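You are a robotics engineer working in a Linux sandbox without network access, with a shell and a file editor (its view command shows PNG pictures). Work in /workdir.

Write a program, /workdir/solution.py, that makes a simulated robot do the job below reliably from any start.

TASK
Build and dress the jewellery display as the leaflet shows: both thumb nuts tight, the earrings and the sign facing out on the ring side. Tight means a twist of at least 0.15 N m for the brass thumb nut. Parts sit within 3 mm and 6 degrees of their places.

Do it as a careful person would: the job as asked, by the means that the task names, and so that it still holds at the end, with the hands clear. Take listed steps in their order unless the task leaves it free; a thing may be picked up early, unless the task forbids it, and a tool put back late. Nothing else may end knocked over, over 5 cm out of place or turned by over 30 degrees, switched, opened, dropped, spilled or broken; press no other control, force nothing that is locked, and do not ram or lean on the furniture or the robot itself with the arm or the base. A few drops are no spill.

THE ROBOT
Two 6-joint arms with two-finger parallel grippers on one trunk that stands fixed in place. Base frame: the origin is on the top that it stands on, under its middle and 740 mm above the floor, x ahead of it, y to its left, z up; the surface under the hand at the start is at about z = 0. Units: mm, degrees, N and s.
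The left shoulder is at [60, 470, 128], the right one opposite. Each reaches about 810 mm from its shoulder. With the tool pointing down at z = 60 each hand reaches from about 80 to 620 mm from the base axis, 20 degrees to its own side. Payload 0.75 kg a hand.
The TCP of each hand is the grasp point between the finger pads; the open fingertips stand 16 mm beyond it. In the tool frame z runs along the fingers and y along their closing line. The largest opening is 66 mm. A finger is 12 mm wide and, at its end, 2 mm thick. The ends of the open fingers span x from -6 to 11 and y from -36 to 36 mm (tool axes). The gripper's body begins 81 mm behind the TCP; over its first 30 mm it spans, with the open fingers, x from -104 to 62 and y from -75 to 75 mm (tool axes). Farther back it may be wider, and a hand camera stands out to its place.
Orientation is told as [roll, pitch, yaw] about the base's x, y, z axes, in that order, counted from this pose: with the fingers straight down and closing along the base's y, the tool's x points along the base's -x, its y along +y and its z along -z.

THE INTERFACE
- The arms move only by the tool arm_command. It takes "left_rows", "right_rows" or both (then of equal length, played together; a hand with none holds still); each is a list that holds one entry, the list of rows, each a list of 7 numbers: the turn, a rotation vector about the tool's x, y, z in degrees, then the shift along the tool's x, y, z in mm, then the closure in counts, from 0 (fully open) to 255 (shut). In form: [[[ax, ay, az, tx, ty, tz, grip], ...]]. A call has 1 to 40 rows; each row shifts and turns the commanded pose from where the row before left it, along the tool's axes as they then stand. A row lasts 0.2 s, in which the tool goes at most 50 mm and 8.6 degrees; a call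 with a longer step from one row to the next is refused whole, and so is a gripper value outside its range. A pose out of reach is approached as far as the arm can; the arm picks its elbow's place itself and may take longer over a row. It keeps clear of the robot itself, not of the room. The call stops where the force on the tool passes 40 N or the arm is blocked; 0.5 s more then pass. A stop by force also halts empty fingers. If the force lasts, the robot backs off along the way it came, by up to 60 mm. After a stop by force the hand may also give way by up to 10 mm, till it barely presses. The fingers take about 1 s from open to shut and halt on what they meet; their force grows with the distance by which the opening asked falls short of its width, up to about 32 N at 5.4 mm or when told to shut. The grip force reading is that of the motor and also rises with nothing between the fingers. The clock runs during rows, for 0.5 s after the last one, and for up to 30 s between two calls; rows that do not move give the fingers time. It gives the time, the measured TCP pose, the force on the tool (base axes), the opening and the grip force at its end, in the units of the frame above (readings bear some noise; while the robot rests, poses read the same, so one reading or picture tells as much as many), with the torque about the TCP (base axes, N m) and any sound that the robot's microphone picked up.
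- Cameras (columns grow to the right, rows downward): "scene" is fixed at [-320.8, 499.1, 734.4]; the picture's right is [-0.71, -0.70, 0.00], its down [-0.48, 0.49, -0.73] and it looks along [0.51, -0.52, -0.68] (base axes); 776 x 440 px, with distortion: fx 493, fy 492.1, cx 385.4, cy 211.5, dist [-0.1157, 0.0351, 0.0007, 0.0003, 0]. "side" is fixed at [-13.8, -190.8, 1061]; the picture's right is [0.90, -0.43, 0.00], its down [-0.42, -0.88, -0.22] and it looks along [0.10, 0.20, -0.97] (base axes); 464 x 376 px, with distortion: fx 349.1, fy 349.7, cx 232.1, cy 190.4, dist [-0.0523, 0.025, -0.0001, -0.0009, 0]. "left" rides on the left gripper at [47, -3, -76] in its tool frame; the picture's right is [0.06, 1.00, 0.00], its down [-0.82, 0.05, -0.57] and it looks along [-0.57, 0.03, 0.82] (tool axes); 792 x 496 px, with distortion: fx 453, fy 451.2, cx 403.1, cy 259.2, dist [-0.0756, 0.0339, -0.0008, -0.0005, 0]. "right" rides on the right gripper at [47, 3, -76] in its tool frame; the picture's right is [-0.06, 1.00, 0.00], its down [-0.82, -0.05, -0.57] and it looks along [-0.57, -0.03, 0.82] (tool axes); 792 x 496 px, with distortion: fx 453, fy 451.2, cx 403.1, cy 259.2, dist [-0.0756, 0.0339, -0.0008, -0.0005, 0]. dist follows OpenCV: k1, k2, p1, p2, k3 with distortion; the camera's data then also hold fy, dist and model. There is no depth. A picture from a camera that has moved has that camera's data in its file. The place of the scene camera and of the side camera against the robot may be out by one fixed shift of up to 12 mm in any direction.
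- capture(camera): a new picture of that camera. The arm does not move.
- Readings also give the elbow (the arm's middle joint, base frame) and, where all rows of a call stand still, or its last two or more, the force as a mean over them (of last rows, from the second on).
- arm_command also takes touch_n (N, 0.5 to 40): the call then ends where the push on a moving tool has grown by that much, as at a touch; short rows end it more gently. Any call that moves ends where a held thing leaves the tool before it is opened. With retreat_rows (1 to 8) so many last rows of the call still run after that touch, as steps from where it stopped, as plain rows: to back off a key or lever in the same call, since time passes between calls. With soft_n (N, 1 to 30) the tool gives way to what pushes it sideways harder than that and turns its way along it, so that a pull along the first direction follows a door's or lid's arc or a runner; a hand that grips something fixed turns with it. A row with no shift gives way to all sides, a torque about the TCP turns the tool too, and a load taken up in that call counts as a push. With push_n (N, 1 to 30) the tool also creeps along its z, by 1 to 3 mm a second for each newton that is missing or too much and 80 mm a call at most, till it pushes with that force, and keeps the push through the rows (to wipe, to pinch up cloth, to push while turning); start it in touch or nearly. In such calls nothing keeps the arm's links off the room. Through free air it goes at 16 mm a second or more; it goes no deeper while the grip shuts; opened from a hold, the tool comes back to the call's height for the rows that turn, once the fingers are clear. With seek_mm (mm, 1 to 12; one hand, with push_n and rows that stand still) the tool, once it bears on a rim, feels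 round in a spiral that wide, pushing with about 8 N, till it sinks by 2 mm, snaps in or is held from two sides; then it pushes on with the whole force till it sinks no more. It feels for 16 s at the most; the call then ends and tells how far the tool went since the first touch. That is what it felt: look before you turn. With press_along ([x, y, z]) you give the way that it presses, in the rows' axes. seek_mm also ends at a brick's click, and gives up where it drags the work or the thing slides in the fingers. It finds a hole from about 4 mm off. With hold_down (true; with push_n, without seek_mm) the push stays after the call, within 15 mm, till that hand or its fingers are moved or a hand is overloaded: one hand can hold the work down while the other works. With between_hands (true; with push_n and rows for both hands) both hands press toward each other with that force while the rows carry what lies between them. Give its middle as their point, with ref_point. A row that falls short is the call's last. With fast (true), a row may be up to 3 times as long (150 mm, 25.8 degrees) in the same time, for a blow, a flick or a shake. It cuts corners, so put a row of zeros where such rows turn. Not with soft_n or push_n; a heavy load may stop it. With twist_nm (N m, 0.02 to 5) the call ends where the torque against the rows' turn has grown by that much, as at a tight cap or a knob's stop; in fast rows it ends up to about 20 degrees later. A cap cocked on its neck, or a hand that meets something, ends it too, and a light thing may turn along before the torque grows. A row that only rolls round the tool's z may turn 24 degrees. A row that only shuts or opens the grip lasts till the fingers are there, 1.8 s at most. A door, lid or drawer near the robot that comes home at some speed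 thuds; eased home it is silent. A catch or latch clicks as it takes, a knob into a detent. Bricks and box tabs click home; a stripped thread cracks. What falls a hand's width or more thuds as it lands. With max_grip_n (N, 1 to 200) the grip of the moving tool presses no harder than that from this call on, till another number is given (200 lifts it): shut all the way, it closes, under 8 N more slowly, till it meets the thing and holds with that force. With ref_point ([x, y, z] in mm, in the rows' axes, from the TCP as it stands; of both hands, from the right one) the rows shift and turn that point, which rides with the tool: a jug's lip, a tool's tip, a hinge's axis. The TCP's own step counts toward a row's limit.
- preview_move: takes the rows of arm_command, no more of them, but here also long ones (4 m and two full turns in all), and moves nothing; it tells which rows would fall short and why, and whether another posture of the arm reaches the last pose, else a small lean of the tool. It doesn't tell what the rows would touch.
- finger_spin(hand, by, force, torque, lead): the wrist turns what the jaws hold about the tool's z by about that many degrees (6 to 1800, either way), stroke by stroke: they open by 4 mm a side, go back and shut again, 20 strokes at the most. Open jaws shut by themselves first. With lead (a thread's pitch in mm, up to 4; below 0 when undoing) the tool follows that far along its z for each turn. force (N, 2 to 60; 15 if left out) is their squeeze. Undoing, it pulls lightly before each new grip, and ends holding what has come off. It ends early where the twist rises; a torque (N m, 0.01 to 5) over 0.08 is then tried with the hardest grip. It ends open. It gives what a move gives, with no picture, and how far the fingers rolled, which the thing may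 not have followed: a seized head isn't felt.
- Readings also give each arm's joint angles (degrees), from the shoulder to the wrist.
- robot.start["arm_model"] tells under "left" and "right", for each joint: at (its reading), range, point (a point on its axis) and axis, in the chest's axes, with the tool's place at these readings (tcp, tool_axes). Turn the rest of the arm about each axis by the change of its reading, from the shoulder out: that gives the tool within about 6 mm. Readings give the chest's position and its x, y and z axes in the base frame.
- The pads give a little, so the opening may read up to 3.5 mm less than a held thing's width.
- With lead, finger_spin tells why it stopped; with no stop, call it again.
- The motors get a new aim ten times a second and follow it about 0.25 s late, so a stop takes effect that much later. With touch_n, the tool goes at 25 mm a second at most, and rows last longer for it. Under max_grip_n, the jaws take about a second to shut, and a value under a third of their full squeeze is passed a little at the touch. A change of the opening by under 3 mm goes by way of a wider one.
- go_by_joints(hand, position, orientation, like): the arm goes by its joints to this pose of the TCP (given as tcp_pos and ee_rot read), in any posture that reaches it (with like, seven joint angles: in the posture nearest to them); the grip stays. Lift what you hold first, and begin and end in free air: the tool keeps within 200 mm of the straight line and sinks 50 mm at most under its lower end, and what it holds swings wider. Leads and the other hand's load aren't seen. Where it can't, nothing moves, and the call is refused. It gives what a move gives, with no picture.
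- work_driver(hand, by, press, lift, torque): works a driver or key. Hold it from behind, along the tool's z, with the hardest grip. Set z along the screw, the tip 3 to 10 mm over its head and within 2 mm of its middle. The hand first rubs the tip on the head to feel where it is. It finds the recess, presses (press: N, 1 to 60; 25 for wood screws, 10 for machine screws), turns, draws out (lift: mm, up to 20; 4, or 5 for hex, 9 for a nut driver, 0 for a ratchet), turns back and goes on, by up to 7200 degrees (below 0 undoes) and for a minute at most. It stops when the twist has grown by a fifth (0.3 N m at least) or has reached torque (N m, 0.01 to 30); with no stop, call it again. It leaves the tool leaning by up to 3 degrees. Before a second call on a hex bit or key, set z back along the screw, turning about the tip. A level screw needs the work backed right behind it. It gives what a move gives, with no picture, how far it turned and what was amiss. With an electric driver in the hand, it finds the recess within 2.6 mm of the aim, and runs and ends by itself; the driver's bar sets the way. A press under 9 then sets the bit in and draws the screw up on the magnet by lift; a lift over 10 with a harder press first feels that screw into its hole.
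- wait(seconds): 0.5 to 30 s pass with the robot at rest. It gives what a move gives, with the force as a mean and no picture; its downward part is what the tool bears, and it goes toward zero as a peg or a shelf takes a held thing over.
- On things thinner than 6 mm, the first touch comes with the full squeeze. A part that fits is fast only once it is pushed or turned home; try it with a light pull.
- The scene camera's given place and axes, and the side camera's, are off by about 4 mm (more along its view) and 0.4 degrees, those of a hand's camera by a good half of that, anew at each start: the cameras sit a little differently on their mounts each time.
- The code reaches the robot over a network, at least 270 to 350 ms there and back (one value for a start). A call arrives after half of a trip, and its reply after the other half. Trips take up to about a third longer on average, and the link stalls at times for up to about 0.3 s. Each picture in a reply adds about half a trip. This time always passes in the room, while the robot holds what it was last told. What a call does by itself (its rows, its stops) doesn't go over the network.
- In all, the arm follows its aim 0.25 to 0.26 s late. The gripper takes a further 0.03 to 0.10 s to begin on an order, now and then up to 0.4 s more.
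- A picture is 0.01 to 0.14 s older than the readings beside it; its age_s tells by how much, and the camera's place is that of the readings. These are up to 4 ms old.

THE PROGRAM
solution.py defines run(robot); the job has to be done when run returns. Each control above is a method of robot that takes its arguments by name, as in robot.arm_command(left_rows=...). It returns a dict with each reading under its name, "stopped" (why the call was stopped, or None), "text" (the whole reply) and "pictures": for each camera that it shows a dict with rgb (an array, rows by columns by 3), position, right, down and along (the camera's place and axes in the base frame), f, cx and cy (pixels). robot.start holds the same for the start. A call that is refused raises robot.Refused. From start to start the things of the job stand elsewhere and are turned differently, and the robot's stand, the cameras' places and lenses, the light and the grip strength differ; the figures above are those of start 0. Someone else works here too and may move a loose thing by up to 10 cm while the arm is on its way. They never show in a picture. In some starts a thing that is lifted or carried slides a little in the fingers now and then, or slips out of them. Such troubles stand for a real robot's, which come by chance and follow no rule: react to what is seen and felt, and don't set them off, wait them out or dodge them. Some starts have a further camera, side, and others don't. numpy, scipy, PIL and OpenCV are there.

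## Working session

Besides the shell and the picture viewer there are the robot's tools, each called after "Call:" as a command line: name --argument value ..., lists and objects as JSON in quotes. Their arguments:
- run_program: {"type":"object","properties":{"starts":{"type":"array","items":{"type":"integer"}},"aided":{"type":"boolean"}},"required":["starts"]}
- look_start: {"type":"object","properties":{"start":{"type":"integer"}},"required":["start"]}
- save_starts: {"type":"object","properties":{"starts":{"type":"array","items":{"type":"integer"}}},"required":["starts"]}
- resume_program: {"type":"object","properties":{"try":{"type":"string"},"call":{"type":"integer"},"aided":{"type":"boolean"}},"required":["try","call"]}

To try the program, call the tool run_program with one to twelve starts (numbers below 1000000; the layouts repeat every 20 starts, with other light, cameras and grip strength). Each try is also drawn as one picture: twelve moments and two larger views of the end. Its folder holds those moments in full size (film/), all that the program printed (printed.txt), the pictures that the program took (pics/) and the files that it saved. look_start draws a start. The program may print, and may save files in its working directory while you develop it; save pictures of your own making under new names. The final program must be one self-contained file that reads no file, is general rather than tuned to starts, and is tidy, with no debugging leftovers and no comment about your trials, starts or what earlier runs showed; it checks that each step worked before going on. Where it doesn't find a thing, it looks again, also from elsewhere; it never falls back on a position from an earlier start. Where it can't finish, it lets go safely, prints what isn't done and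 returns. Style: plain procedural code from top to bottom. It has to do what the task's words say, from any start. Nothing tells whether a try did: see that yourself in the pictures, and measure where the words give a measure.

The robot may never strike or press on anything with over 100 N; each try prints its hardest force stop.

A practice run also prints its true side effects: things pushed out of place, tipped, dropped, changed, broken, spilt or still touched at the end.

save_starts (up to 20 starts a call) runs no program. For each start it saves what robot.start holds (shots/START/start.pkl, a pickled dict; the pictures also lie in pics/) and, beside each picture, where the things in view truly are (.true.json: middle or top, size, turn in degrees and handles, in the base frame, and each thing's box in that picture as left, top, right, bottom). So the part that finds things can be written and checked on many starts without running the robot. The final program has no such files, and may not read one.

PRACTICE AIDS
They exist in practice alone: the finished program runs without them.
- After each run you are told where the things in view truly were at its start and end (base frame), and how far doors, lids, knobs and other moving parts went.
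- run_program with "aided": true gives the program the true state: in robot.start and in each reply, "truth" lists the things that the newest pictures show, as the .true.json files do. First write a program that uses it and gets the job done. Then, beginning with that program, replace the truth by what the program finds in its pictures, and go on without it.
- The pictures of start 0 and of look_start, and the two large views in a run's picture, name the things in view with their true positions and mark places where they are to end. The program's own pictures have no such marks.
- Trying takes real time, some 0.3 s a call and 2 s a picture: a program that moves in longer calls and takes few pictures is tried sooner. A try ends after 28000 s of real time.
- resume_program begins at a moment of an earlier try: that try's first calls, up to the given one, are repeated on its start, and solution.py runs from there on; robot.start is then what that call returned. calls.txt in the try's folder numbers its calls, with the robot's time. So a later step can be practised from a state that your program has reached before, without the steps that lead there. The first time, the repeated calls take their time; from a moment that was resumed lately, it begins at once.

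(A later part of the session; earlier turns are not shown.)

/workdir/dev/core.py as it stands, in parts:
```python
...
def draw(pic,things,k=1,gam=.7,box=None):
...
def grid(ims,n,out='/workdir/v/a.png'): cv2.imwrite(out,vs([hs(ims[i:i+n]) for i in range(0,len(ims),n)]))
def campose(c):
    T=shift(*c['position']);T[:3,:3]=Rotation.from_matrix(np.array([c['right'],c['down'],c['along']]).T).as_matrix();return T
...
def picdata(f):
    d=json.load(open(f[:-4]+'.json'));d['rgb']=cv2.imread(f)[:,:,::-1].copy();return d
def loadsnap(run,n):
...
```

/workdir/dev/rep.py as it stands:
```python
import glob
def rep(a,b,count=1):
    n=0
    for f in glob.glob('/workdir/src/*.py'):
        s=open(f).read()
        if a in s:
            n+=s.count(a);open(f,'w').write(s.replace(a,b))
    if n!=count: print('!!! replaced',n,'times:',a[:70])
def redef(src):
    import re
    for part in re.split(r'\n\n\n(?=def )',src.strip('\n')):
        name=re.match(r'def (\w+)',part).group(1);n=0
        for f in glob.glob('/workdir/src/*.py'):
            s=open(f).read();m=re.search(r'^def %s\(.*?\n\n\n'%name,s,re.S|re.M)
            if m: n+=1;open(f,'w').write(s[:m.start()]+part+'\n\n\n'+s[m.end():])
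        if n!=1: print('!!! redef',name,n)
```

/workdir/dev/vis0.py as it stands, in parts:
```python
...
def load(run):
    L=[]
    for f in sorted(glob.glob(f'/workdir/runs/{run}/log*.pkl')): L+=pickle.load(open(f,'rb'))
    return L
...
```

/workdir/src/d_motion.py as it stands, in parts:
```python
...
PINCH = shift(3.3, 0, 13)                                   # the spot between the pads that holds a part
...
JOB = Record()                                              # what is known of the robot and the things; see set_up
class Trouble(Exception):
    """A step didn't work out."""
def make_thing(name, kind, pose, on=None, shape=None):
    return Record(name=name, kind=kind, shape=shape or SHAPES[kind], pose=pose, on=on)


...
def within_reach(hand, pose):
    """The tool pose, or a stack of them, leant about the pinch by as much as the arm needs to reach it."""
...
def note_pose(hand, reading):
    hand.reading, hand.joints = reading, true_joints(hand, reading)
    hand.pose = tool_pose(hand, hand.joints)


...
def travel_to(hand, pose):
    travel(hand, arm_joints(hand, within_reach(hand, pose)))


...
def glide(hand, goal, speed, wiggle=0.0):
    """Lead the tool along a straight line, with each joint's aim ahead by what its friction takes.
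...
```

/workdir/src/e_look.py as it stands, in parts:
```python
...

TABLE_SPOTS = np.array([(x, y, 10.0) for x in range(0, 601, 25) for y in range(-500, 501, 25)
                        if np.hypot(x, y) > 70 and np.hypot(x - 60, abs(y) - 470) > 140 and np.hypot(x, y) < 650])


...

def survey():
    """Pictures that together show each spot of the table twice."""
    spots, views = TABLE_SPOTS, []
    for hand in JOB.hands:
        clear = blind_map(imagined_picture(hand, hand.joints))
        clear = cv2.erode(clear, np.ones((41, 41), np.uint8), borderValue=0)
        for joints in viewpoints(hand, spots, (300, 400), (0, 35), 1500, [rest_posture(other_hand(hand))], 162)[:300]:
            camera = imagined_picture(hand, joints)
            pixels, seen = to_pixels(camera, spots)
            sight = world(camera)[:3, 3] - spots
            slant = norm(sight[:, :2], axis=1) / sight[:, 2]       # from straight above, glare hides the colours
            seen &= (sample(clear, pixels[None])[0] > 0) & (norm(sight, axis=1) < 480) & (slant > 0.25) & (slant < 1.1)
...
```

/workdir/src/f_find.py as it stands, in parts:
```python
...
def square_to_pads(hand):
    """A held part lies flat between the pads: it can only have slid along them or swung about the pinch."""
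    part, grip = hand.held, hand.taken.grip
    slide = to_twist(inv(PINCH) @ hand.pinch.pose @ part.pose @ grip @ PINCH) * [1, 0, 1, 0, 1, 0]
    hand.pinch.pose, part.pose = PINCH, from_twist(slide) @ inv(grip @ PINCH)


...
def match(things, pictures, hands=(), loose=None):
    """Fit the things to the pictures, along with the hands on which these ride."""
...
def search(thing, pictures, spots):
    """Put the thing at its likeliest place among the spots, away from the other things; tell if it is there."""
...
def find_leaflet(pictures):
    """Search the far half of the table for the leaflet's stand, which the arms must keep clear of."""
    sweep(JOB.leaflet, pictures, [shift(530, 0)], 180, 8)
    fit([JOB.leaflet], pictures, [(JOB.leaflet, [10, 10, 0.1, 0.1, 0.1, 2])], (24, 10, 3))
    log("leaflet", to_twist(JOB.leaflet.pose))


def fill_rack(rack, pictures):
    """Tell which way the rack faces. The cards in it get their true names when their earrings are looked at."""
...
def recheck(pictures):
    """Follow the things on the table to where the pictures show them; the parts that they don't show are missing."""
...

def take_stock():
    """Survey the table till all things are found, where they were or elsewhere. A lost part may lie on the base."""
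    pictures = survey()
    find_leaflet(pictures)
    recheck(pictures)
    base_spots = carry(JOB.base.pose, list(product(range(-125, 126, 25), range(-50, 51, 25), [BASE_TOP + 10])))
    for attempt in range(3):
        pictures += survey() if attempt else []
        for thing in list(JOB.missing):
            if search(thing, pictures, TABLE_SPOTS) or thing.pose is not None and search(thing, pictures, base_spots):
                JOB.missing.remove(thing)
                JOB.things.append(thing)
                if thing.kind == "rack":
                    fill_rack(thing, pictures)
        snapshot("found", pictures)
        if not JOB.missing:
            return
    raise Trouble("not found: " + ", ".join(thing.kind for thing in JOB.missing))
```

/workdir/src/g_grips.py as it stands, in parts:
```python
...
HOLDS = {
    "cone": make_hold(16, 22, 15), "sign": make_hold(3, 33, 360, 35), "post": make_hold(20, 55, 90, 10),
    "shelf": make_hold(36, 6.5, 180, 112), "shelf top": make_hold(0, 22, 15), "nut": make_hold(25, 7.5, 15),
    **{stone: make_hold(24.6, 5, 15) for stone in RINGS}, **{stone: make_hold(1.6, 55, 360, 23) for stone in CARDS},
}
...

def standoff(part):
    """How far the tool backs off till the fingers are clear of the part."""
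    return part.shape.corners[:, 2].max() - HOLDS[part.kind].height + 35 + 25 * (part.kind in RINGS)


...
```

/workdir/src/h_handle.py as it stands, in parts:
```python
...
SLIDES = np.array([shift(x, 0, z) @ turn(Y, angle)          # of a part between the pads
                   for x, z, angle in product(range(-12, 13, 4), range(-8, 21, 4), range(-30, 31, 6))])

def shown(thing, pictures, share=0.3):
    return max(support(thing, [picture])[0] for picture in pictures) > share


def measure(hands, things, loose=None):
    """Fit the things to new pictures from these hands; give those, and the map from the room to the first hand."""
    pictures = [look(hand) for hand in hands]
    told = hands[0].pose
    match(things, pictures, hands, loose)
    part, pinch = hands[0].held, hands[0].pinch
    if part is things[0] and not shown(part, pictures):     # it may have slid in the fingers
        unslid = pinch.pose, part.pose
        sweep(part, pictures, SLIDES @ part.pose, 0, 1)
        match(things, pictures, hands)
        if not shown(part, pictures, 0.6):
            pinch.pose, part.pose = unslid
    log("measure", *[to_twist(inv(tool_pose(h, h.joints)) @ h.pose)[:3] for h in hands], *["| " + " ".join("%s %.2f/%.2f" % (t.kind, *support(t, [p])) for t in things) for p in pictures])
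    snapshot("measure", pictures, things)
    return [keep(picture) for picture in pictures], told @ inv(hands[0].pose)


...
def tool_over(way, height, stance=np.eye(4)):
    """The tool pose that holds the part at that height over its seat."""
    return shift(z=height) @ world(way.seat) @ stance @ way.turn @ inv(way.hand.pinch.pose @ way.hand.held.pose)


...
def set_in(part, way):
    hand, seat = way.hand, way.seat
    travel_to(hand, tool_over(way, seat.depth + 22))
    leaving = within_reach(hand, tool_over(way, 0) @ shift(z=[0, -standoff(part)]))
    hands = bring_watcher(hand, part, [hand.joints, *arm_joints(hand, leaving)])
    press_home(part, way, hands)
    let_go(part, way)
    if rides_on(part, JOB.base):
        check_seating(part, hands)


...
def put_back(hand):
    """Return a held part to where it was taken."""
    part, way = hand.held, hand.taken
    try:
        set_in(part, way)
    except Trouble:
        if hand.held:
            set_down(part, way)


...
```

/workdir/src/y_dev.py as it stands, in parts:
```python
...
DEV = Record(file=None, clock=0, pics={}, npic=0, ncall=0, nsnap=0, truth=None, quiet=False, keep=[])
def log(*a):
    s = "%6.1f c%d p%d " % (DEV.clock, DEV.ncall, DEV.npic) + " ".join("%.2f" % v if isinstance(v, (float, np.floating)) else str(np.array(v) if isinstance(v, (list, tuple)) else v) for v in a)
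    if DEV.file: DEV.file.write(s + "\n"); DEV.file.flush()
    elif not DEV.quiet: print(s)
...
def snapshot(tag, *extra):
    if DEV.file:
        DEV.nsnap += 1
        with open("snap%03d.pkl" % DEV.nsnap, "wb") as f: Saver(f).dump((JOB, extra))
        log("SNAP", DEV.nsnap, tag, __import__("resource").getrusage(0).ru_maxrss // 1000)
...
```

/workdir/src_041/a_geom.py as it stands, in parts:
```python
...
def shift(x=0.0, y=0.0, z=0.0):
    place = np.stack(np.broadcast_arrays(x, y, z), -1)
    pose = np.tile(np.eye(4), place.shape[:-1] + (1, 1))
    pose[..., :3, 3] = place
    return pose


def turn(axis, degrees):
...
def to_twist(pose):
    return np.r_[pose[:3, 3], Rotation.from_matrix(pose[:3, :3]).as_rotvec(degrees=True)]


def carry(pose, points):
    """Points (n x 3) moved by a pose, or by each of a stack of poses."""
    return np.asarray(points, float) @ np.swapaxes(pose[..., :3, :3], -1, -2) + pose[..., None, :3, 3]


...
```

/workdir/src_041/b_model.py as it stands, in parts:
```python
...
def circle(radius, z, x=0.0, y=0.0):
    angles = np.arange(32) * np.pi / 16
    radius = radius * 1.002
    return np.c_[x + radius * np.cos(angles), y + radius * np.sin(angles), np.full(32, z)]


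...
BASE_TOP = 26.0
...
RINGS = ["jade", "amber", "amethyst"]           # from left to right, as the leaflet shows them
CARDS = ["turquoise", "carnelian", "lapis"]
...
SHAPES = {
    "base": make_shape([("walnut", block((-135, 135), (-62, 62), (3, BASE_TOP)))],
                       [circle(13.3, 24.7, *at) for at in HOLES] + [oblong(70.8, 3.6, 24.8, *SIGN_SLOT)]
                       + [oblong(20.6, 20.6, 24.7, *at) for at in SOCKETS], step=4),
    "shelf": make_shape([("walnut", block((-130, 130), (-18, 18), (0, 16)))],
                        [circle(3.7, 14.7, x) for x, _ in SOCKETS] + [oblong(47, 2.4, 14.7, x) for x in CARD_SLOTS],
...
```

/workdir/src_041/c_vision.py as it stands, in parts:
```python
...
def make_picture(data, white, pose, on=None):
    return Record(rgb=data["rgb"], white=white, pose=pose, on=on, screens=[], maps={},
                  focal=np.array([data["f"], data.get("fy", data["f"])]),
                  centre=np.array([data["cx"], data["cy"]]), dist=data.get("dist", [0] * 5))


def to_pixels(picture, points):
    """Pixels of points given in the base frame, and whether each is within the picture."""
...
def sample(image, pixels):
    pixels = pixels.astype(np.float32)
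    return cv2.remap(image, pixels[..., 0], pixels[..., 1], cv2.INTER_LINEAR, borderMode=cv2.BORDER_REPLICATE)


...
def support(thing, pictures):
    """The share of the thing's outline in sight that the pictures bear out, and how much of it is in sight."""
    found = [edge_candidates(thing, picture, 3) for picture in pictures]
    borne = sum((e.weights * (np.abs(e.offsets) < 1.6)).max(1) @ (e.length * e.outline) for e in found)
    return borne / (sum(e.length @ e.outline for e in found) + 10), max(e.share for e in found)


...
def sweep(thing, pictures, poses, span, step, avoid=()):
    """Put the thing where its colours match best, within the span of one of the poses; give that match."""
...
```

```bash
cd /workdir && nproc && cat > dev/t72.py <<'EOF'
exec(open('/workdir/dev/core.py').read())
DEV.quiet=True
import time
def sup(part,pics): return [support(part,[p])[0] for p in pics]
def inhand(h): return to_twist(inv(PINCH) @ h.pinch.pose @ h.held.pose @ h.taken.grip @ PINCH)[[0,2,4]]
for run,n,k,s,tw in pickle.load(open('/tmp/low.pkl','rb')):
    if k=='cone' and n>6 or run=='044_start3001': continue
    pics,things=loadsnap(run,n);hands=[p.hand for p in pics];h=hands[0];part=things[0]
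    a=sup(part,pics);t0=inhand(h);T=time.time()
    sweep(part,pics,SLIDES@part.pose,0,1);match(things,pics,hands)
    print(run,n,k,np.array(a),t0,'->',np.array(sup(part,pics)),inhand(h),'%.1fs'%(time.time()-T))
EOF
OMP_NUM_THREADS=1 python3 dev/t72.py
```

```text
2
039_start2008 5 cone [0.65 0.72] [ 0.12 -1.28 -0.37] -> [0.65 0.73] [ 0.02 -1.06 -0.22] 1.2s
039_start2014 5 cone [0.82 0.76] [-0.4  -2.87 -0.47] -> [0.82 0.76] [-0.46 -2.75 -0.39] 1.3s
039_start2020 127 turquoise [0.16 0.56] [-0.89 -0.67 -1.97] -> [0.21 0.54] [-2.35 -0.09 -1.58] 1.7s
039_start2020 135 turquoise [0.34 0.87] [  7.09  -4.89 -13.76] -> [0.33 0.88] [  6.99  -4.87 -13.8 ] 1.7s
039_start2020 152 lapis [0.45] [-5.03  5.34 -1.65] -> [0.59] [-12.39  13.11 -17.66] 0.7s
039_start2051 4 cone [0.69 0.62] [ 0.89 -2.39 -0.25] -> [0.69 0.63] [ 0.83 -2.29 -0.13] 1.4s
040_start2049 131 turquoise [0.35 0.8 ] [  8.56   0.94 -13.53] -> [0.37 0.8 ] [  8.42   1.27 -13.69] 1.7s
042_start3000 141 lapis [0.43 0.53] [-0.62  5.02 -0.25] -> [0.43 0.54] [-0.59  4.88 -0.25] 1.3s
044_start2019 65 nut [0.45 0.31] [-0.13 -5.57  9.34] -> [0.36 0.59] [-1.55 -2.3  -6.5 ] 1.2s
044_start2019 86 nut [0.41 0.66] [ 0.88 -6.04 -1.39] -> [0.42 0.66] [ 0.85 -6.03 -0.59] 0.9s
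045_start3009 17 post [0.23 0.39] [-5.42 -0.04  8.86] -> [0.81 0.81] [ 3.31 32.09  7.83] 1.3s
045_start3009 28 post [0.44 0.59] [ 0.53  3.7  -0.04] -> [0.79 0.87] [ 1.44 13.41  0.06] 1.3s
```

```bash
cd /workdir && sed -n 209,224p runs/045_start3005/log.txt | cut -c1-230; sed -n 214,220p runs/045_start3005/trace.txt | cut -c1-300; python3 - <<'EOF'
exec(open('/workdir/dev/core.py').read())
ims=[]
for c in ('scene','side'):
    d=picdata(f'/workdir/start0/pics/000_{c}.png');p=make_picture(d,np.zeros(3),campose(d))
    u,v=np.meshgrid(np.arange(-300,1000,2.5),np.arange(800,-800,-2.5));P=np.stack([u,v,0*u],-1)
    px,ok=to_pixels(p,P);im=sample(p.rgb,px)[:,:,::-1]*ok[...,None].astype(np.uint8);im=im.copy()
    for x in range(-200,1000,100):
        for y in range(-700,800,100):
            cv2.circle(im,(int((x+300)/2.5),int((800-y)/2.5)),2,(0,0,255) if x and y else (0,255,0),-1)
    for x,y,_ in TABLE_SPOTS: im[int((800-y)/2.5),int((x+300)/2.5)]=(0,0,0)
    ims.append(im)
grid(ims,2)
EOF
```

```text
 492.7 c209 p80 PLAN nut 7 right 9.49 12.01 6.00 
 507.7 c212 p81 measure [-0.07 -0.02  0.69] | nut 0.69/1.00
 507.7 c212 p81 SNAP 34 measure 239
 510.7 c213 p81 settle 1.20 [-0.08 -0.18  0.23 -0.08 -0.23 -0.09] [ 0.06  0.13 -0.16  0.06  0.16  0.06]
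 512.4 c215 p82 measure [-0.1  -0.01  0.98] | nut 0.59/1.00
 512.4 c215 p82 SNAP 35 measure 239
 512.4 c215 p82 at grip [-0.15  0.09 -0.77  0.05 -0.04 -1.19]
 514.4 c216 p82 gripped nut 7 23.60 32.90
 517.7 c218 p82 lifted 23.60
 520.2 c219 p82 MOVED brass thumb nut [ 624. -323.    8.] -108.00 0
 520.2 c219 p82 NOTE arm_command right stopped in row 8 (right hand): the held thing left the tool; the commanded pose is now the measured one
 520.2 c219 p82 TROUBLE the nut has slipped out of the fingers 
 520.2 c219 p82 SNAP 36 trouble 239
 532.1 c225 p82 survey 18 [796  28]
 613.1 c263 p100 leaflet [482.77  33.84   0.1   -0.5   -0.27   0.73]
 613.1 c263 p100 recheck base [379.66  28.64  -0.04  -0.19   0.07 -96.81]
214 512.4 arm_command {'right_rows': 4} [[548.2, -255.2, 21.1], [-1.3, 4.8, -119.4], [-1.6, -0.9, 2.1], [0.01, -0.1, 0.1], 48.8, 0.0] []
215 512.4 capture {'camera': 'right'}  
216 514.4 arm_command {'right_rows': 1} [[547.8, -254.1, 20.7], [-1.4, 4.9, -119.6], [1.9, 0.4, 3.7], [0.09, 0.04, 0.02], 23.6, 32.9] []
217 516.0 arm_command {'right_rows': 4} [[547.0, -254.5, 25.3], [-1.7, 4.5, -119.5], [0.6, 0.7, -6.4], [0.09, -0.11, 0.03], 23.6, 33.3] []
218 517.7 arm_command {'right_rows': 4} [[546.6, -254.0, 42.7], [-1.9, 4.3, -119.3], [1.2, 0.3, -6.5], [0.1, -0.11, 0.08], 23.6, 33.3] []
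219 520.2 arm_command {'right_rows': 15} [[496.8, -273.5, 190.2], [2.5, 0.9, -95.2], [5.7, 2.7, 3.8], [0.08, 0.12, -0.03], 0.0, 24.0] ['stopped in row 8 (right hand): the held thing left the tool; the commanded pose is now the measured one']
220 522.1 arm_command {'right_rows': 1} [[498.1, -276.6, 189.9], [2.6, 0.9, -95.6], [0.2, -0.3, -0.3], [0.11, -0.11, 0.0], 24.3, 0.2] []
```

View /workdir/v/a.png

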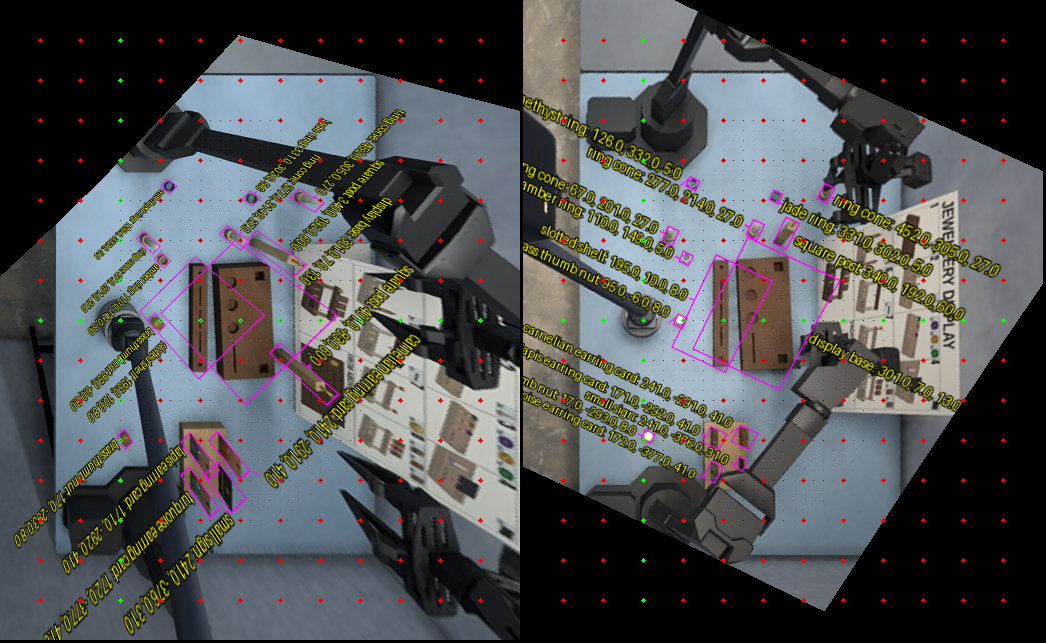

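```bash
cd /workdir && cat > /tmp/e3.py <<'EOF'
import sys; sys.path.insert(0, "/workdir/dev")
from rep import *
rep('''    part, pinch = hands[0].held, hands[0].pinch
    if part is things[0] and not shown(part, pictures):     # it may have slid in the fingers
        unslid = pinch.pose, part.pose
        sweep(part, pictures, SLIDES @ part.pose, 0, 1)
        match(things, pictures, hands)
        if not shown(part, pictures, 0.6):
            pinch.pose, part.pose = unslid
''','''    if hands[0].held is things[0] and not shown(things[0], pictures, 0.75):
        follow_slide(things, pictures, hands)
''')
rep('''def measure(hands, things, loose=None):
''','''def follow_slide(things, pictures, hands):
    """Fit anew as if the first thing had slid in the fingers; keep that fit if the pictures bear it out much better."""
    part, borne = things[0], support(things[0], pictures)[0]
    unslid = [(node, node.pose) for node in (*things, *hands, part.on)]
    sweep(part, pictures, SLIDES @ part.pose, 0, 1)
    match(things, pictures, hands)
    if support(part, pictures)[0] > borne + 0.04: log("slide?", part.name, borne, support(part, pictures)[0], to_twist(inv(unslid[-1][1] @ unslid[0][1]) @ part.on.pose @ part.pose))
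    if support(part, pictures)[0] < borne + 0.08 or not shown(part, pictures, 0.5):
        for node, pose in unslid:
            node.pose = pose


def measure(hands, things, loose=None):
''')
rep("range(-8, 21, 4)", "range(-8, 33, 4)")
rep('''    travel_to(hand, tool_over(way, seat.depth + 22))
    leaving''','''    travel_to(hand, tool_over(way, seat.depth + (40 if part.kind == "post" else 22)))     # a post can slide far
    leaving''')
rep('''    """Return a held part to where it was taken."""
    part, way = hand.held, hand.taken
    try:
''','''    """Lift a held part out of whatever it may stick in, and return it to where it was taken."""
    part, way = hand.held, hand.taken
    try:
        glide(hand, within_reach(hand, shift(z=30) @ hand.pose), 25)
''')
rep('''TABLE_SPOTS = np.array([(x, y, 10.0) for x in range(0, 601, 25) for y in range(-500, 501, 25)
                        if np.hypot(x, y) > 70 and np.hypot(x - 60, abs(y) - 470) > 140 and np.hypot(x, y) < 650])
''','''FREE_SPOTS = [(x, y, 10.0) for x in range(-75, 651, 25) for y in range(-575, 576, 25)
              if np.hypot(x, y) > 70 and np.hypot(x - 60, abs(y) - 470) > 140]
WORKED = np.array([0 <= x <= 600 and abs(y) <= 500 and np.hypot(x, y) < 650 for x, y, _ in FREE_SPOTS])
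TABLE_SPOTS, RIM_SPOTS = np.array(FREE_SPOTS)[WORKED], np.array(FREE_SPOTS)[~WORKED]
''')
rep('''def survey():
    """Pictures that together show each spot of the table twice."""
    spots, views = TABLE_SPOTS, []
''','''def survey(spots):
    """Pictures that together show each of these spots on the table twice."""
    views = []
''')
redef('''def take_stock():
    """Survey the table till all things are found, where they were or elsewhere. A lost part may lie on the base."""
    pictures = survey(TABLE_SPOTS)
    find_leaflet(pictures)
    recheck(pictures)
    base_spots = carry(JOB.base.pose, list(product(range(-125, 126, 25), range(-50, 51, 25), [BASE_TOP + 10])))
    for attempt, spots in enumerate([TABLE_SPOTS, TABLE_SPOTS, RIM_SPOTS, TABLE_SPOTS]):
        pictures += survey(spots) if attempt else []
        for thing in list(JOB.missing):
            if search(thing, pictures, spots) or thing.pose is not None and search(thing, pictures, base_spots):
                JOB.missing.remove(thing)
                JOB.things.append(thing)
                if thing.kind == "rack":
                    fill_rack(thing, pictures)
        snapshot("found", pictures)
        if not JOB.missing:
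            return
    raise Trouble("not found: " + ", ".join(thing.kind for thing in JOB.missing))
''')
EOF
python3 /tmp/e3.py; grep -n "survey(" src/*.py; cat > dev/t73.py <<'EOF'
exec(open('/workdir/dev/core.py').read())
DEV.quiet=True
import re,collections
rng=np.random.default_rng(int(sys.argv[1]));C=collections.defaultdict(list)
for f in sorted(glob.glob('/workdir/runs/0[34]*/log.txt')):
    run=f.split('/')[-2];L=open(f).read().split('\n');first=False
    if run[:3] in('044',) or not os.path.exists(f[:-7]+'snap005.pkl'): continue
    for i,l in enumerate(L[:-2]):
        if ' watcher ' in l: first=True
        if ' measure [' in l and 'SNAP' in L[i+1] and 'in hand' in L[i+2]:
            v=re.findall(r'\| (\w+) ([\d.]+)/([\d.]+)',l);k=v[0][0]
            if first and max(float(x[1]) for x in v)>.6: C['card' if k in CARDS else 'ring' if k in RINGS else k].append((run,int(L[i+1].split()[4])))
            first=False
RANGE=dict(post=(5,30,10),cone=(4,12,15),sign=(10,10,15),card=(10,9,18),shelf=(12,5,6),ring=(5,4,15),nut=(5,6,15))
for k,n in dict(post=12,cone=8,sign=6,card=10,shelf=6,ring=4,nut=6).items():
    for _ in range(n):
        run,sn=C[k][rng.integers(len(C[k]))]
        pics,things=loadsnap(run,sn);hands=[p.hand for p in pics];h=hands[0];part=things[0]
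        square_to_pads(h);true=h.pinch.pose@part.pose;a,b,c=RANGE[k]
        sl=np.array([rng.uniform(-a,a),rng.uniform(0,b),rng.uniform(-c,c)])
        part.pose=inv(shift(sl[0],0,sl[1])@turn(Y,sl[2]))@part.pose
        for x in hands: note_pose(x,x.reading)
        err=lambda: norm(carry(h.pinch.pose@part.pose-true,HOLDS[part.kind].ends),axis=1).max()
        match(things,pics,hands);e1=err();s1=max(support(part,[p])[0] for p in pics);b1=support(part,pics)[0]
        if s1<=.75: follow_slide(things,pics,hands)
        if max(e1,err())>1.2: print(run,sn,k,sl.round(),'err %.1f max %.2f all %.2f -> err %.1f all %.2f'%(e1,s1,b1,err(),support(part,pics)[0]),flush=True)
EOF
export OMP_NUM_THREADS=1; (timeout 280 python3 dev/t73.py 1 > /tmp/a1.txt 2>&1 &  timeout 280 python3 dev/t73.py 2 > /tmp/a2.txt 2>&1; wait); sort -k3,3 /tmp/a1.txt /tmp/a2.txt
```

```text
src/e_look.py:180:def survey(spots):
src/f_find.py:183:    pictures = survey(TABLE_SPOTS)
src/f_find.py:188:        pictures += survey(spots) if attempt else []
039_start2020 135 card [ 2.  3. 15.] err 1.7 max 0.89 all 0.61 -> err 1.7 all 0.61
042_start3000 147 card [  5.   6. -13.] err 1.6 max 0.72 all 0.53 -> err 1.6 all 0.53
039_start1011 19 cone [ 3.  5. 14.] err 5.9 max 0.65 all 0.57 -> err 0.6 all 0.78
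039_start2014 13 cone [-0.  8. -5.] err 11.9 max 0.41 all 0.38 -> err 0.4 all 0.78
039_start2037 5 cone [ -4.  10. -12.] err 10.5 max 0.51 all 0.33 -> err 0.2 all 0.76
040_start2040 20 cone [ 1.  9. -9.] err 12.8 max 0.45 all 0.31 -> err 0.5 all 0.77
042_start3000 5 cone [ 2.  5. -9.] err 1.2 max 0.70 all 0.59 -> err 0.6 all 0.72
045_start3009 54 nut [ 5.  5. -4.] err 2.2 max 0.80 all 0.66 -> err 2.2 all 0.66
039_start2008 75 post [-0. 29.  9.] err 29.7 max 0.47 all 0.44 -> err 0.4 all 0.71
039_start2020 63 post [ 2. 25.  3.] err 24.9 max 0.45 all 0.40 -> err 0.1 all 0.84
039_start2037 88 post [ 1. 23.  2.] err 23.6 max 0.49 all 0.48 -> err 0.4 all 0.82
040_start2033 61 post [ 1. 22. -6.] err 21.9 max 0.66 all 0.51 -> err 0.4 all 0.75
040_start2037 60 post [ 2. 16. -4.] err 17.9 max 0.58 all 0.56 -> err 0.4 all 0.91
040_start2049 74 post [-1. 27.  2.] err 25.4 max 0.46 all 0.43 -> err 0.2 all 0.77
040_start2079 71 post [ 0. 18.  7.] err 18.1 max 0.52 all 0.48 -> err 0.2 all 0.83
042_start3000 59 post [ 4. 14.  4.] err 15.8 max 0.52 all 0.47 -> err 0.1 all 0.85
042_start3000 59 post [-2. 13.  7.] err 8.3 max 0.60 all 0.59 -> err 0.1 all 0.85
042_start3006 57 post [ 4. 23. -4.] err 24.7 max 0.49 all 0.49 -> err 0.1 all 0.84
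045_start3001 4 post [ 5. 15. -8.] err 15.5 max 0.53 all 0.30 -> err 0.0 all 0.71
045_start3002 12 post [-5. 16. -1.] err 7.0 max 0.70 all 0.54 -> err 0.8 all 0.72
045_start3004 18 post [-2. 24. -8.] err 20.1 max 0.55 all 0.42 -> err 1.1 all 0.88
045_start3005 12 post [-2. 20.  1.] err 17.5 max 0.50 all 0.49 -> err 0.8 all 0.89
045_start3008 11 post [-4. 19.  7.] err 18.9 max 0.49 all 0.46 -> err 0.3 all 0.86
045_start3008 18 post [ 1. 29.  4.] err 27.8 max 0.47 all 0.44 -> err 0.6 all 0.86
042_start3000 74 shelf [-12.   5.   2.] err 13.9 max 0.77 all 0.73 -> err 13.9 all 0.73
045_start3003 19 shelf [10.  3.  0.] err 12.4 max 0.85 all 0.82 -> err 12.4 all 0.82
045_start3004 26 shelf [11.  3.  6.] err 9.1 max 0.78 all 0.77 -> err 9.1 all 0.77
045_start3004 26 shelf [9. 3. 3.] err 1.3 max 0.95 all 0.86 -> err 1.3 all 0.86
039_start1011 56 sign [-8.  1. 14.] err 7.1 max 0.80 all 0.76 -> err 7.1 all 0.76
```

```bash
cd /workdir && python3 - <<'EOF'
s=open('dev/t73.py').read()
s=s[:s.index("for k,n in dict(post")]+'''
for k,n in dict(post=6,cone=12,sign=24,card=40,shelf=24,ring=10,nut=24).items():
    for j in range(n):
        run,sn=C[k][rng.integers(len(C[k]))]
        pics,things=loadsnap(run,sn);hands=[p.hand for p in pics];h=hands[0];part=things[0]
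        square_to_pads(h);true=h.pinch.pose@part.pose;a,b,c=RANGE[k]
        sl=np.array([rng.uniform(-a,a),rng.uniform(0,b),rng.uniform(-c,c)])*(1.2 if j%2 else .15)
        part.pose=inv(shift(sl[0],0,sl[1])@turn(Y,sl[2]))@part.pose
        for x in hands: note_pose(x,x.reading)
        err=lambda: norm(carry(h.pinch.pose@part.pose-true,HOLDS[part.kind].ends),axis=1).max()
        match(things,pics,hands);e1=err();s1=max(support(part,[p])[0] for p in pics);b1=support(part,pics)[0]
        sweep(part, pics, SLIDES @ part.pose, 0, 1);match(things,pics,hands)
        if max(e1,err())>1.5: print(run,sn,k,sl.round(),'err %.1f max %.2f all %.2f -> err %.1f gain %.3f'%(e1,s1,b1,err(),support(part,pics)[0]-b1),flush=True)
'''
open('dev/t74.py','w').write(s)
EOF
export OMP_NUM_THREADS=1; (timeout 330 python3 dev/t74.py 3 > /tmp/a1.txt 2>&1 &  timeout 330 python3 dev/t74.py 4 > /tmp/a2.txt 2>&1; wait); sort -k3,3 /tmp/a1.txt /tmp/a2.txt
```

```text
039_start1011 123 card [ 6.  8. 18.] err 27.0 max 0.38 all 0.32 -> err 3.5 gain 0.347
039_start2008 132 card [-9.  1. 17.] err 1.3 max 0.87 all 0.77 -> err 1.6 gain 0.023
039_start2014 131 card [-2.  8. 10.] err 2.3 max 0.74 all 0.61 -> err 1.1 gain -0.014
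039_start2020 145 card [1. 0. 2.] err 1.8 max 0.87 all 0.55 -> err 2.6 gain 0.002
040_start2033 128 card [10. 10. 10.] err 22.0 max 0.38 all 0.30 -> err 1.3 gain 0.495
040_start2037 141 card [-12.   4.  12.] err 2.6 max 0.85 all 0.67 -> err 0.3 gain 0.009
040_start2040 127 card [-1.  1. -0.] err 0.3 max 0.87 all 0.61 -> err 3.2 gain 0.019
040_start2040 142 card [  1.   0. -19.] err 0.7 max 0.78 all 0.61 -> err 2.5 gain 0.007
040_start2040 142 card [ 7.  8. 14.] err 1.4 max 0.78 all 0.63 -> err 2.7 gain -0.012
040_start2052 119 card [  1.  10. -19.] err 11.0 max 0.58 all 0.45 -> err 0.2 gain 0.107
040_start2079 138 card [ -6.  10. -16.] err 1.6 max 0.82 all 0.77 -> err 0.8 gain -0.020
040_start2079 138 card [ 11.   7. -18.] err 3.0 max 0.81 all 0.72 -> err 0.5 gain 0.032
040_start2091 147 card [ 7.  9. 18.] err 34.7 max 0.37 all 0.34 -> err 0.7 gain 0.342
042_start3006 119 card [ -3.   1. -20.] err 1.7 max 0.83 all 0.68 -> err 1.2 gain 0.019
039_start1011 12 cone [  2.  13. -11.] err 12.6 max 0.37 all 0.33 -> err 1.8 gain 0.244
040_start2033 18 cone [ 0. 12. -8.] err 12.8 max 0.28 all 0.26 -> err 0.2 gain 0.529
040_start2033 18 cone [-0. 14. 15.] err 9.6 max 0.39 all 0.35 -> err 0.2 gain 0.441
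040_start2033 4 cone [ 4.  8. -8.] err 4.5 max 0.88 all 0.49 -> err 8.9 gain 0.112
040_start2037 5 cone [-2. 13. -8.] err 10.7 max 0.42 all 0.29 -> err 0.3 gain 0.448
040_start2079 5 cone [ 4.  1. 13.] err 8.0 max 0.59 all 0.60 -> err 0.4 gain 0.220
039_start2008 61 nut [0. 0. 1.] err 1.5 max 0.80 all 0.64 -> err 1.5 gain 0.005
039_start2037 112 nut [-0.  1. -1.] err 0.0 max 0.77 all 0.64 -> err 3.7 gain -0.106
039_start2071 93 nut [  6.   6. -10.] err 7.7 max 0.72 all 0.31 -> err 0.1 gain 0.291
040_start2037 86 nut [-1.  6. 17.] err 0.5 max 0.76 all 0.61 -> err 4.2 gain -0.089
040_start2040 85 nut [2. 3. 0.] err 0.5 max 0.70 all 0.64 -> err 3.5 gain -0.119
040_start2049 96 nut [  5.   7. -16.] err 3.9 max 0.53 all 0.24 -> err 0.3 gain 0.486
042_start3006 89 nut [ 0.  0. -0.] err 0.1 max 0.75 all 0.65 -> err 1.9 gain -0.104
042_start3006 89 nut [ 4.  2. -8.] err 0.1 max 0.75 all 0.65 -> err 2.8 gain -0.097
042_start3006 89 nut [0. 1. 0.] err 0.1 max 0.75 all 0.64 -> err 3.1 gain -0.171
045_start3001 36 nut [-1.  0.  1.] err 0.4 max 0.78 all 0.61 -> err 3.1 gain -0.056
045_start3001 36 nut [0. 1. 0.] err 0.4 max 0.78 all 0.61 -> err 3.2 gain -0.037
045_start3004 41 nut [6. 5. 5.] err 0.2 max 0.78 all 0.68 -> err 5.8 gain -0.239
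045_start3008 44 nut [-0.  0. -1.] err 0.1 max 0.78 all 0.59 -> err 5.8 gain -0.186
045_start3009 54 nut [ 0.  1. -2.] err 2.1 max 0.80 all 0.66 -> err 0.7 gain -0.049
045_start3009 54 nut [-3.  7. 11.] err 2.2 max 0.80 all 0.67 -> err 2.2 gain -0.009
039_start2014 66 post [-5. 16. -1.] err 9.9 max 0.63 all 0.58 -> err 0.1 gain 0.280
039_start2037 88 post [ 0. 16.  2.] err 12.4 max 0.61 all 0.54 -> err 0.4 gain 0.277
039_start2051 67 post [-0. 15.  7.] err 10.4 max 0.61 all 0.57 -> err 0.2 gain 0.293
045_start3008 18 post [ 1. 14.  7.] err 13.2 max 0.56 all 0.49 -> err 0.6 gain 0.367
045_start3010 11 post [-4. 22.  5.] err 17.2 max 0.56 all 0.49 -> err 0.3 gain 0.338
039_start2008 39 ring [ 5.  4. -5.] err 1.9 max 0.76 all 0.35 -> err 2.2 gain 0.391
039_start2020 37 ring [ 0.  3. 17.] err 1.5 max 0.84 all 0.85 -> err 0.7 gain -0.062
040_start2079 57 ring [  0.   3. -17.] err 1.9 max 0.62 all 0.61 -> err 0.6 gain 0.131
039_start2071 86 shelf [ 5.  5. -4.] err 6.7 max 0.78 all 0.70 -> err 1.3 gain 0.001
040_start2037 78 shelf [12.  3.  5.] err 1.8 max 0.78 all 0.78 -> err 2.2 gain 0.005
040_start2039 84 shelf [12.  4. -3.] err 12.3 max 0.84 all 0.77 -> err 13.9 gain 0.012
040_start2049 82 shelf [ 0.  1. -1.] err 0.7 max 0.73 all 0.66 -> err 16.5 gain -0.009
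040_start2049 82 shelf [-1.  1.  0.] err 0.7 max 0.73 all 0.66 -> err 16.5 gain -0.013
040_start2052 71 shelf [12.  0.  3.] err 1.4 max 0.76 all 0.70 -> err 2.7 gain -0.003
045_start3007 24 shelf [-1.  3. -6.] err 8.8 max 0.72 all 0.70 -> err 8.7 gain 0.006
045_start3008 26 shelf [11.  0.  7.] err 6.0 max 0.77 all 0.75 -> err 0.4 gain 0.104
039_start1011 56 sign [ 0.  0. -2.] err 0.2 max 0.81 all 0.82 -> err 8.4 gain -0.015
039_start1011 56 sign [-0.  1.  2.] err 0.2 max 0.81 all 0.82 -> err 15.8 gain -0.035
039_start1011 56 sign [-0.  1. -1.] err 0.2 max 0.81 all 0.82 -> err 15.0 gain -0.044
039_start1011 56 sign [-0.  1. -2.] err 0.2 max 0.81 all 0.82 -> err 21.6 gain -0.086
039_start1011 56 sign [-1.  1.  0.] err 0.2 max 0.81 all 0.82 -> err 21.5 gain -0.094
039_start2037 73 sign [ 8. 12.  7.] err 3.4 max 0.86 all 0.80 -> err 0.3 gain 0.068
039_start2051 59 sign [-1.  1.  1.] err 0.2 max 0.75 all 0.74 -> err 28.8 gain 0.016
039_start2051 59 sign [1. 0. 2.] err 0.2 max 0.75 all 0.74 -> err 5.7 gain -0.011
040_start2039 52 sign [10. 12. 12.] err 15.5 max 0.55 all 0.41 -> err 0.4 gain 0.471
040_start2040 51 sign [-11.   4. -15.] err 9.0 max 0.75 all 0.64 -> err 0.5 gain 0.211
040_start2079 64 sign [ 8. 10. -9.] err 7.5 max 0.57 all 0.50 -> err 40.5 gain 0.108
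040_start2079 64 sign [1. 1. 1.] err 0.6 max 0.68 all 0.56 -> err 27.2 gain 0.053
042_start3002 50 sign [-4.  9.  3.] err 1.6 max 0.85 all 0.76 -> err 0.6 gain 0.003
```

```bash
cd /workdir && cat > /tmp/e4.py <<'EOF'
import sys; sys.path.insert(0, "/workdir/dev")
from rep import *
rep('''    sweep(part, pictures, SLIDES @ part.pose, 0, 1)
    match(things, pictures, hands)
    if support''','''    part.on.pose = PINCH
    sweep(part, pictures, SLIDES[SLIDES[:, 2, 3] < headroom(part)] @ inv(hands[0].taken.grip @ PINCH), 0, 1)
    match(things, pictures, hands)
    if support''')
redef('''def standoff(part):
    """How far the tool backs off till the fingers are clear of the part."""
    return headroom(part) + 35 + 25 * (part.kind in RINGS)
''')
rep('''def standoff(part):
''','''def headroom(part):
    """How far a part reaches above the spot at which it is pinched."""
    return part.shape.corners[:, 2].max() - HOLDS[part.kind].height


def standoff(part):
''')
rep("not shown(things[0], pictures, 0.75)","not shown(things[0], pictures, 0.8)")
EOF
python3 /tmp/e4.py; sed -i 's/sweep(part, pics, SLIDES @ part.pose, 0, 1);/part.on.pose=PINCH;sweep(part, pics, SLIDES[SLIDES[:, 2, 3] < headroom(part)] @ inv(h.taken.grip @ PINCH), 0, 1);/; s/dict(post=6,cone=12,sign=24,card=40,shelf=24,ring=10,nut=24)/dict(post=4,cone=8,sign=36,card=16,shelf=10,ring=4,nut=6)/' dev/t74.py; export OMP_NUM_THREADS=1; (timeout 200 python3 dev/t74.py 3 > /tmp/a1.txt 2>&1 &  timeout 200 python3 dev/t74.py 4 > /tmp/a2.txt 2>&1; wait); sort -k3,3 /tmp/a1.txt /tmp/a2.txt | awk '$NF>0.03'; python3 -c "
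exec(open('/workdir/dev/core.py').read())
print({k:headroom(make_thing(k,k,None)) for k in HOLDS if k in SHAPES}, len(TABLE_SPOTS), len(RIM_SPOTS))"
```

```text
039_start1011 12 cone [  2.  13. -11.] err 12.6 max 0.37 all 0.33 -> err 0.9 gain 0.374
040_start2033 4 cone [ 4.  8. -8.] err 4.5 max 0.88 all 0.49 -> err 0.2 gain 0.316
039_start2014 66 post [-5. 16. -1.] err 9.9 max 0.63 all 0.58 -> err 0.1 gain 0.280
039_start2037 88 post [ 0. 16.  2.] err 12.4 max 0.61 all 0.54 -> err 0.4 gain 0.277
039_start2051 67 post [-0. 15.  7.] err 10.4 max 0.61 all 0.57 -> err 0.2 gain 0.290
045_start3008 18 post [ 1. 14.  7.] err 13.2 max 0.56 all 0.49 -> err 0.6 gain 0.366
039_start2037 73 sign [ 8. 12.  7.] err 3.4 max 0.86 all 0.80 -> err 0.3 gain 0.070
040_start2039 52 sign [10. 12. 12.] err 15.5 max 0.55 all 0.41 -> err 0.4 gain 0.476
040_start2040 51 sign [-11.   4. -15.] err 9.0 max 0.75 all 0.64 -> err 0.5 gain 0.211
040_start2052 49 sign [  1.  11. -16.] err 14.2 max 0.74 all 0.58 -> err 0.3 gain 0.291
040_start2079 64 sign [ 8. 10. -9.] err 7.5 max 0.57 all 0.50 -> err 25.9 gain 0.104
{'cone': np.float64(32.6), 'sign': np.float64(13.0), 'post': np.float64(64.0), 'shelf': np.float64(9.5), 'nut': np.float64(9.399999999999999), 'jade': np.float64(4.0), 'amber': np.float64(4.0), 'amethyst': np.float64(4.0), 'turquoise': np.float64(11.0), 'carnelian': np.float64(11.0), 'lapis': np.float64(11.0)} 824 377
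```

```bash
cd /workdir && python3 - <<'EOF'
s=open('dev/t73.py').read()
s=s[:s.index("RANGE=")].replace("if first and max(float(x[1]) for x in v)>.6:","if first or k=='sign':")+'''
for k,step in dict(sign=2,card=2,shelf=4,cone=4,ring=8,nut=6).items():
    for run,sn in C[k][int(sys.argv[1])::step]:
        pics,things=loadsnap(run,sn);hands=[p.hand for p in pics];h=hands[0];part=things[0]
        true=h.pinch.pose@part.pose
        err=lambda: norm(carry(h.pinch.pose@part.pose-true,HOLDS[part.kind].ends),axis=1).max()
        b1=support(part,pics)[0];s1=[support(part,[p])[0] for p in pics]
        part.on.pose=PINCH;sweep(part, pics, SLIDES[SLIDES[:, 2, 3] < headroom(part)] @ inv(h.taken.grip @ PINCH), 0, 1);match(things,pics,hands)
        if support(part,pics)[0]-b1>.03: print(run,sn,k,np.array(s1),'all %.2f -> moved %.1f gain %.3f'%(b1,err(),support(part,pics)[0]-b1),np.array([support(part,[p])[0] for p in pics]),flush=True)
    print('done',k,len(C[k][::step]))
'''
open('dev/t75.py','w').write(s)
EOF
export OMP_NUM_THREADS=1; (timeout 200 python3 dev/t75.py 0 > /tmp/a1.txt 2>&1 &  timeout 200 python3 dev/t75.py 1 > /tmp/a2.txt 2>&1; wait); sort -k3,3 /tmp/a1.txt /tmp/a2.txt
```

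```text
done nut 11
done nut 11
done cone 15
done cone 15
done sign 21
done sign 21
done card 33
done card 33
done ring 8
done ring 8
done shelf 8
done shelf 8
039_start2020 145 card [0.16 0.89] all 0.51 -> moved 2.0 gain 0.052 [0.28 0.87]
039_start2020 152 card [0.45] all 0.45 -> moved 18.6 gain 0.182 [0.63]
040_start2040 127 card [0.28 0.87] all 0.61 -> moved 3.3 gain 0.031 [0.36 0.86]
039_start2020 53 sign [0.63 0.95] all 0.76 -> moved 0.6 gain 0.111 [0.8  0.95]
040_start2079 65 sign [0.45 0.59] all 0.50 -> moved 19.9 gain 0.072 [0.54 0.65]
```

```bash
cd /workdir && cat > /tmp/t.py <<'EOF'
exec(open('/workdir/dev/core.py').read())
DEV.quiet=True
pics,things=loadsnap('040_start2079',65);hands=[p.hand for p in pics];h=hands[0];part=things[0]
ims=[draw(p,things,.75) for p in pics]
part.on.pose=PINCH;sweep(part, pics, SLIDES[SLIDES[:, 2, 3] < headroom(part)] @ inv(h.taken.grip @ PINCH), 0, 1);match(things,pics,hands)
print(to_twist(inv(PINCH) @ h.pinch.pose @ h.held.pose @ h.taken.grip @ PINCH))
ims+=[draw(p,things,.75) for p in pics]
grid(ims,2)
EOF
python3 /tmp/t.py
```

```text
[-8.46 -0.15  7.3  -0.27 19.98  0.54]
```

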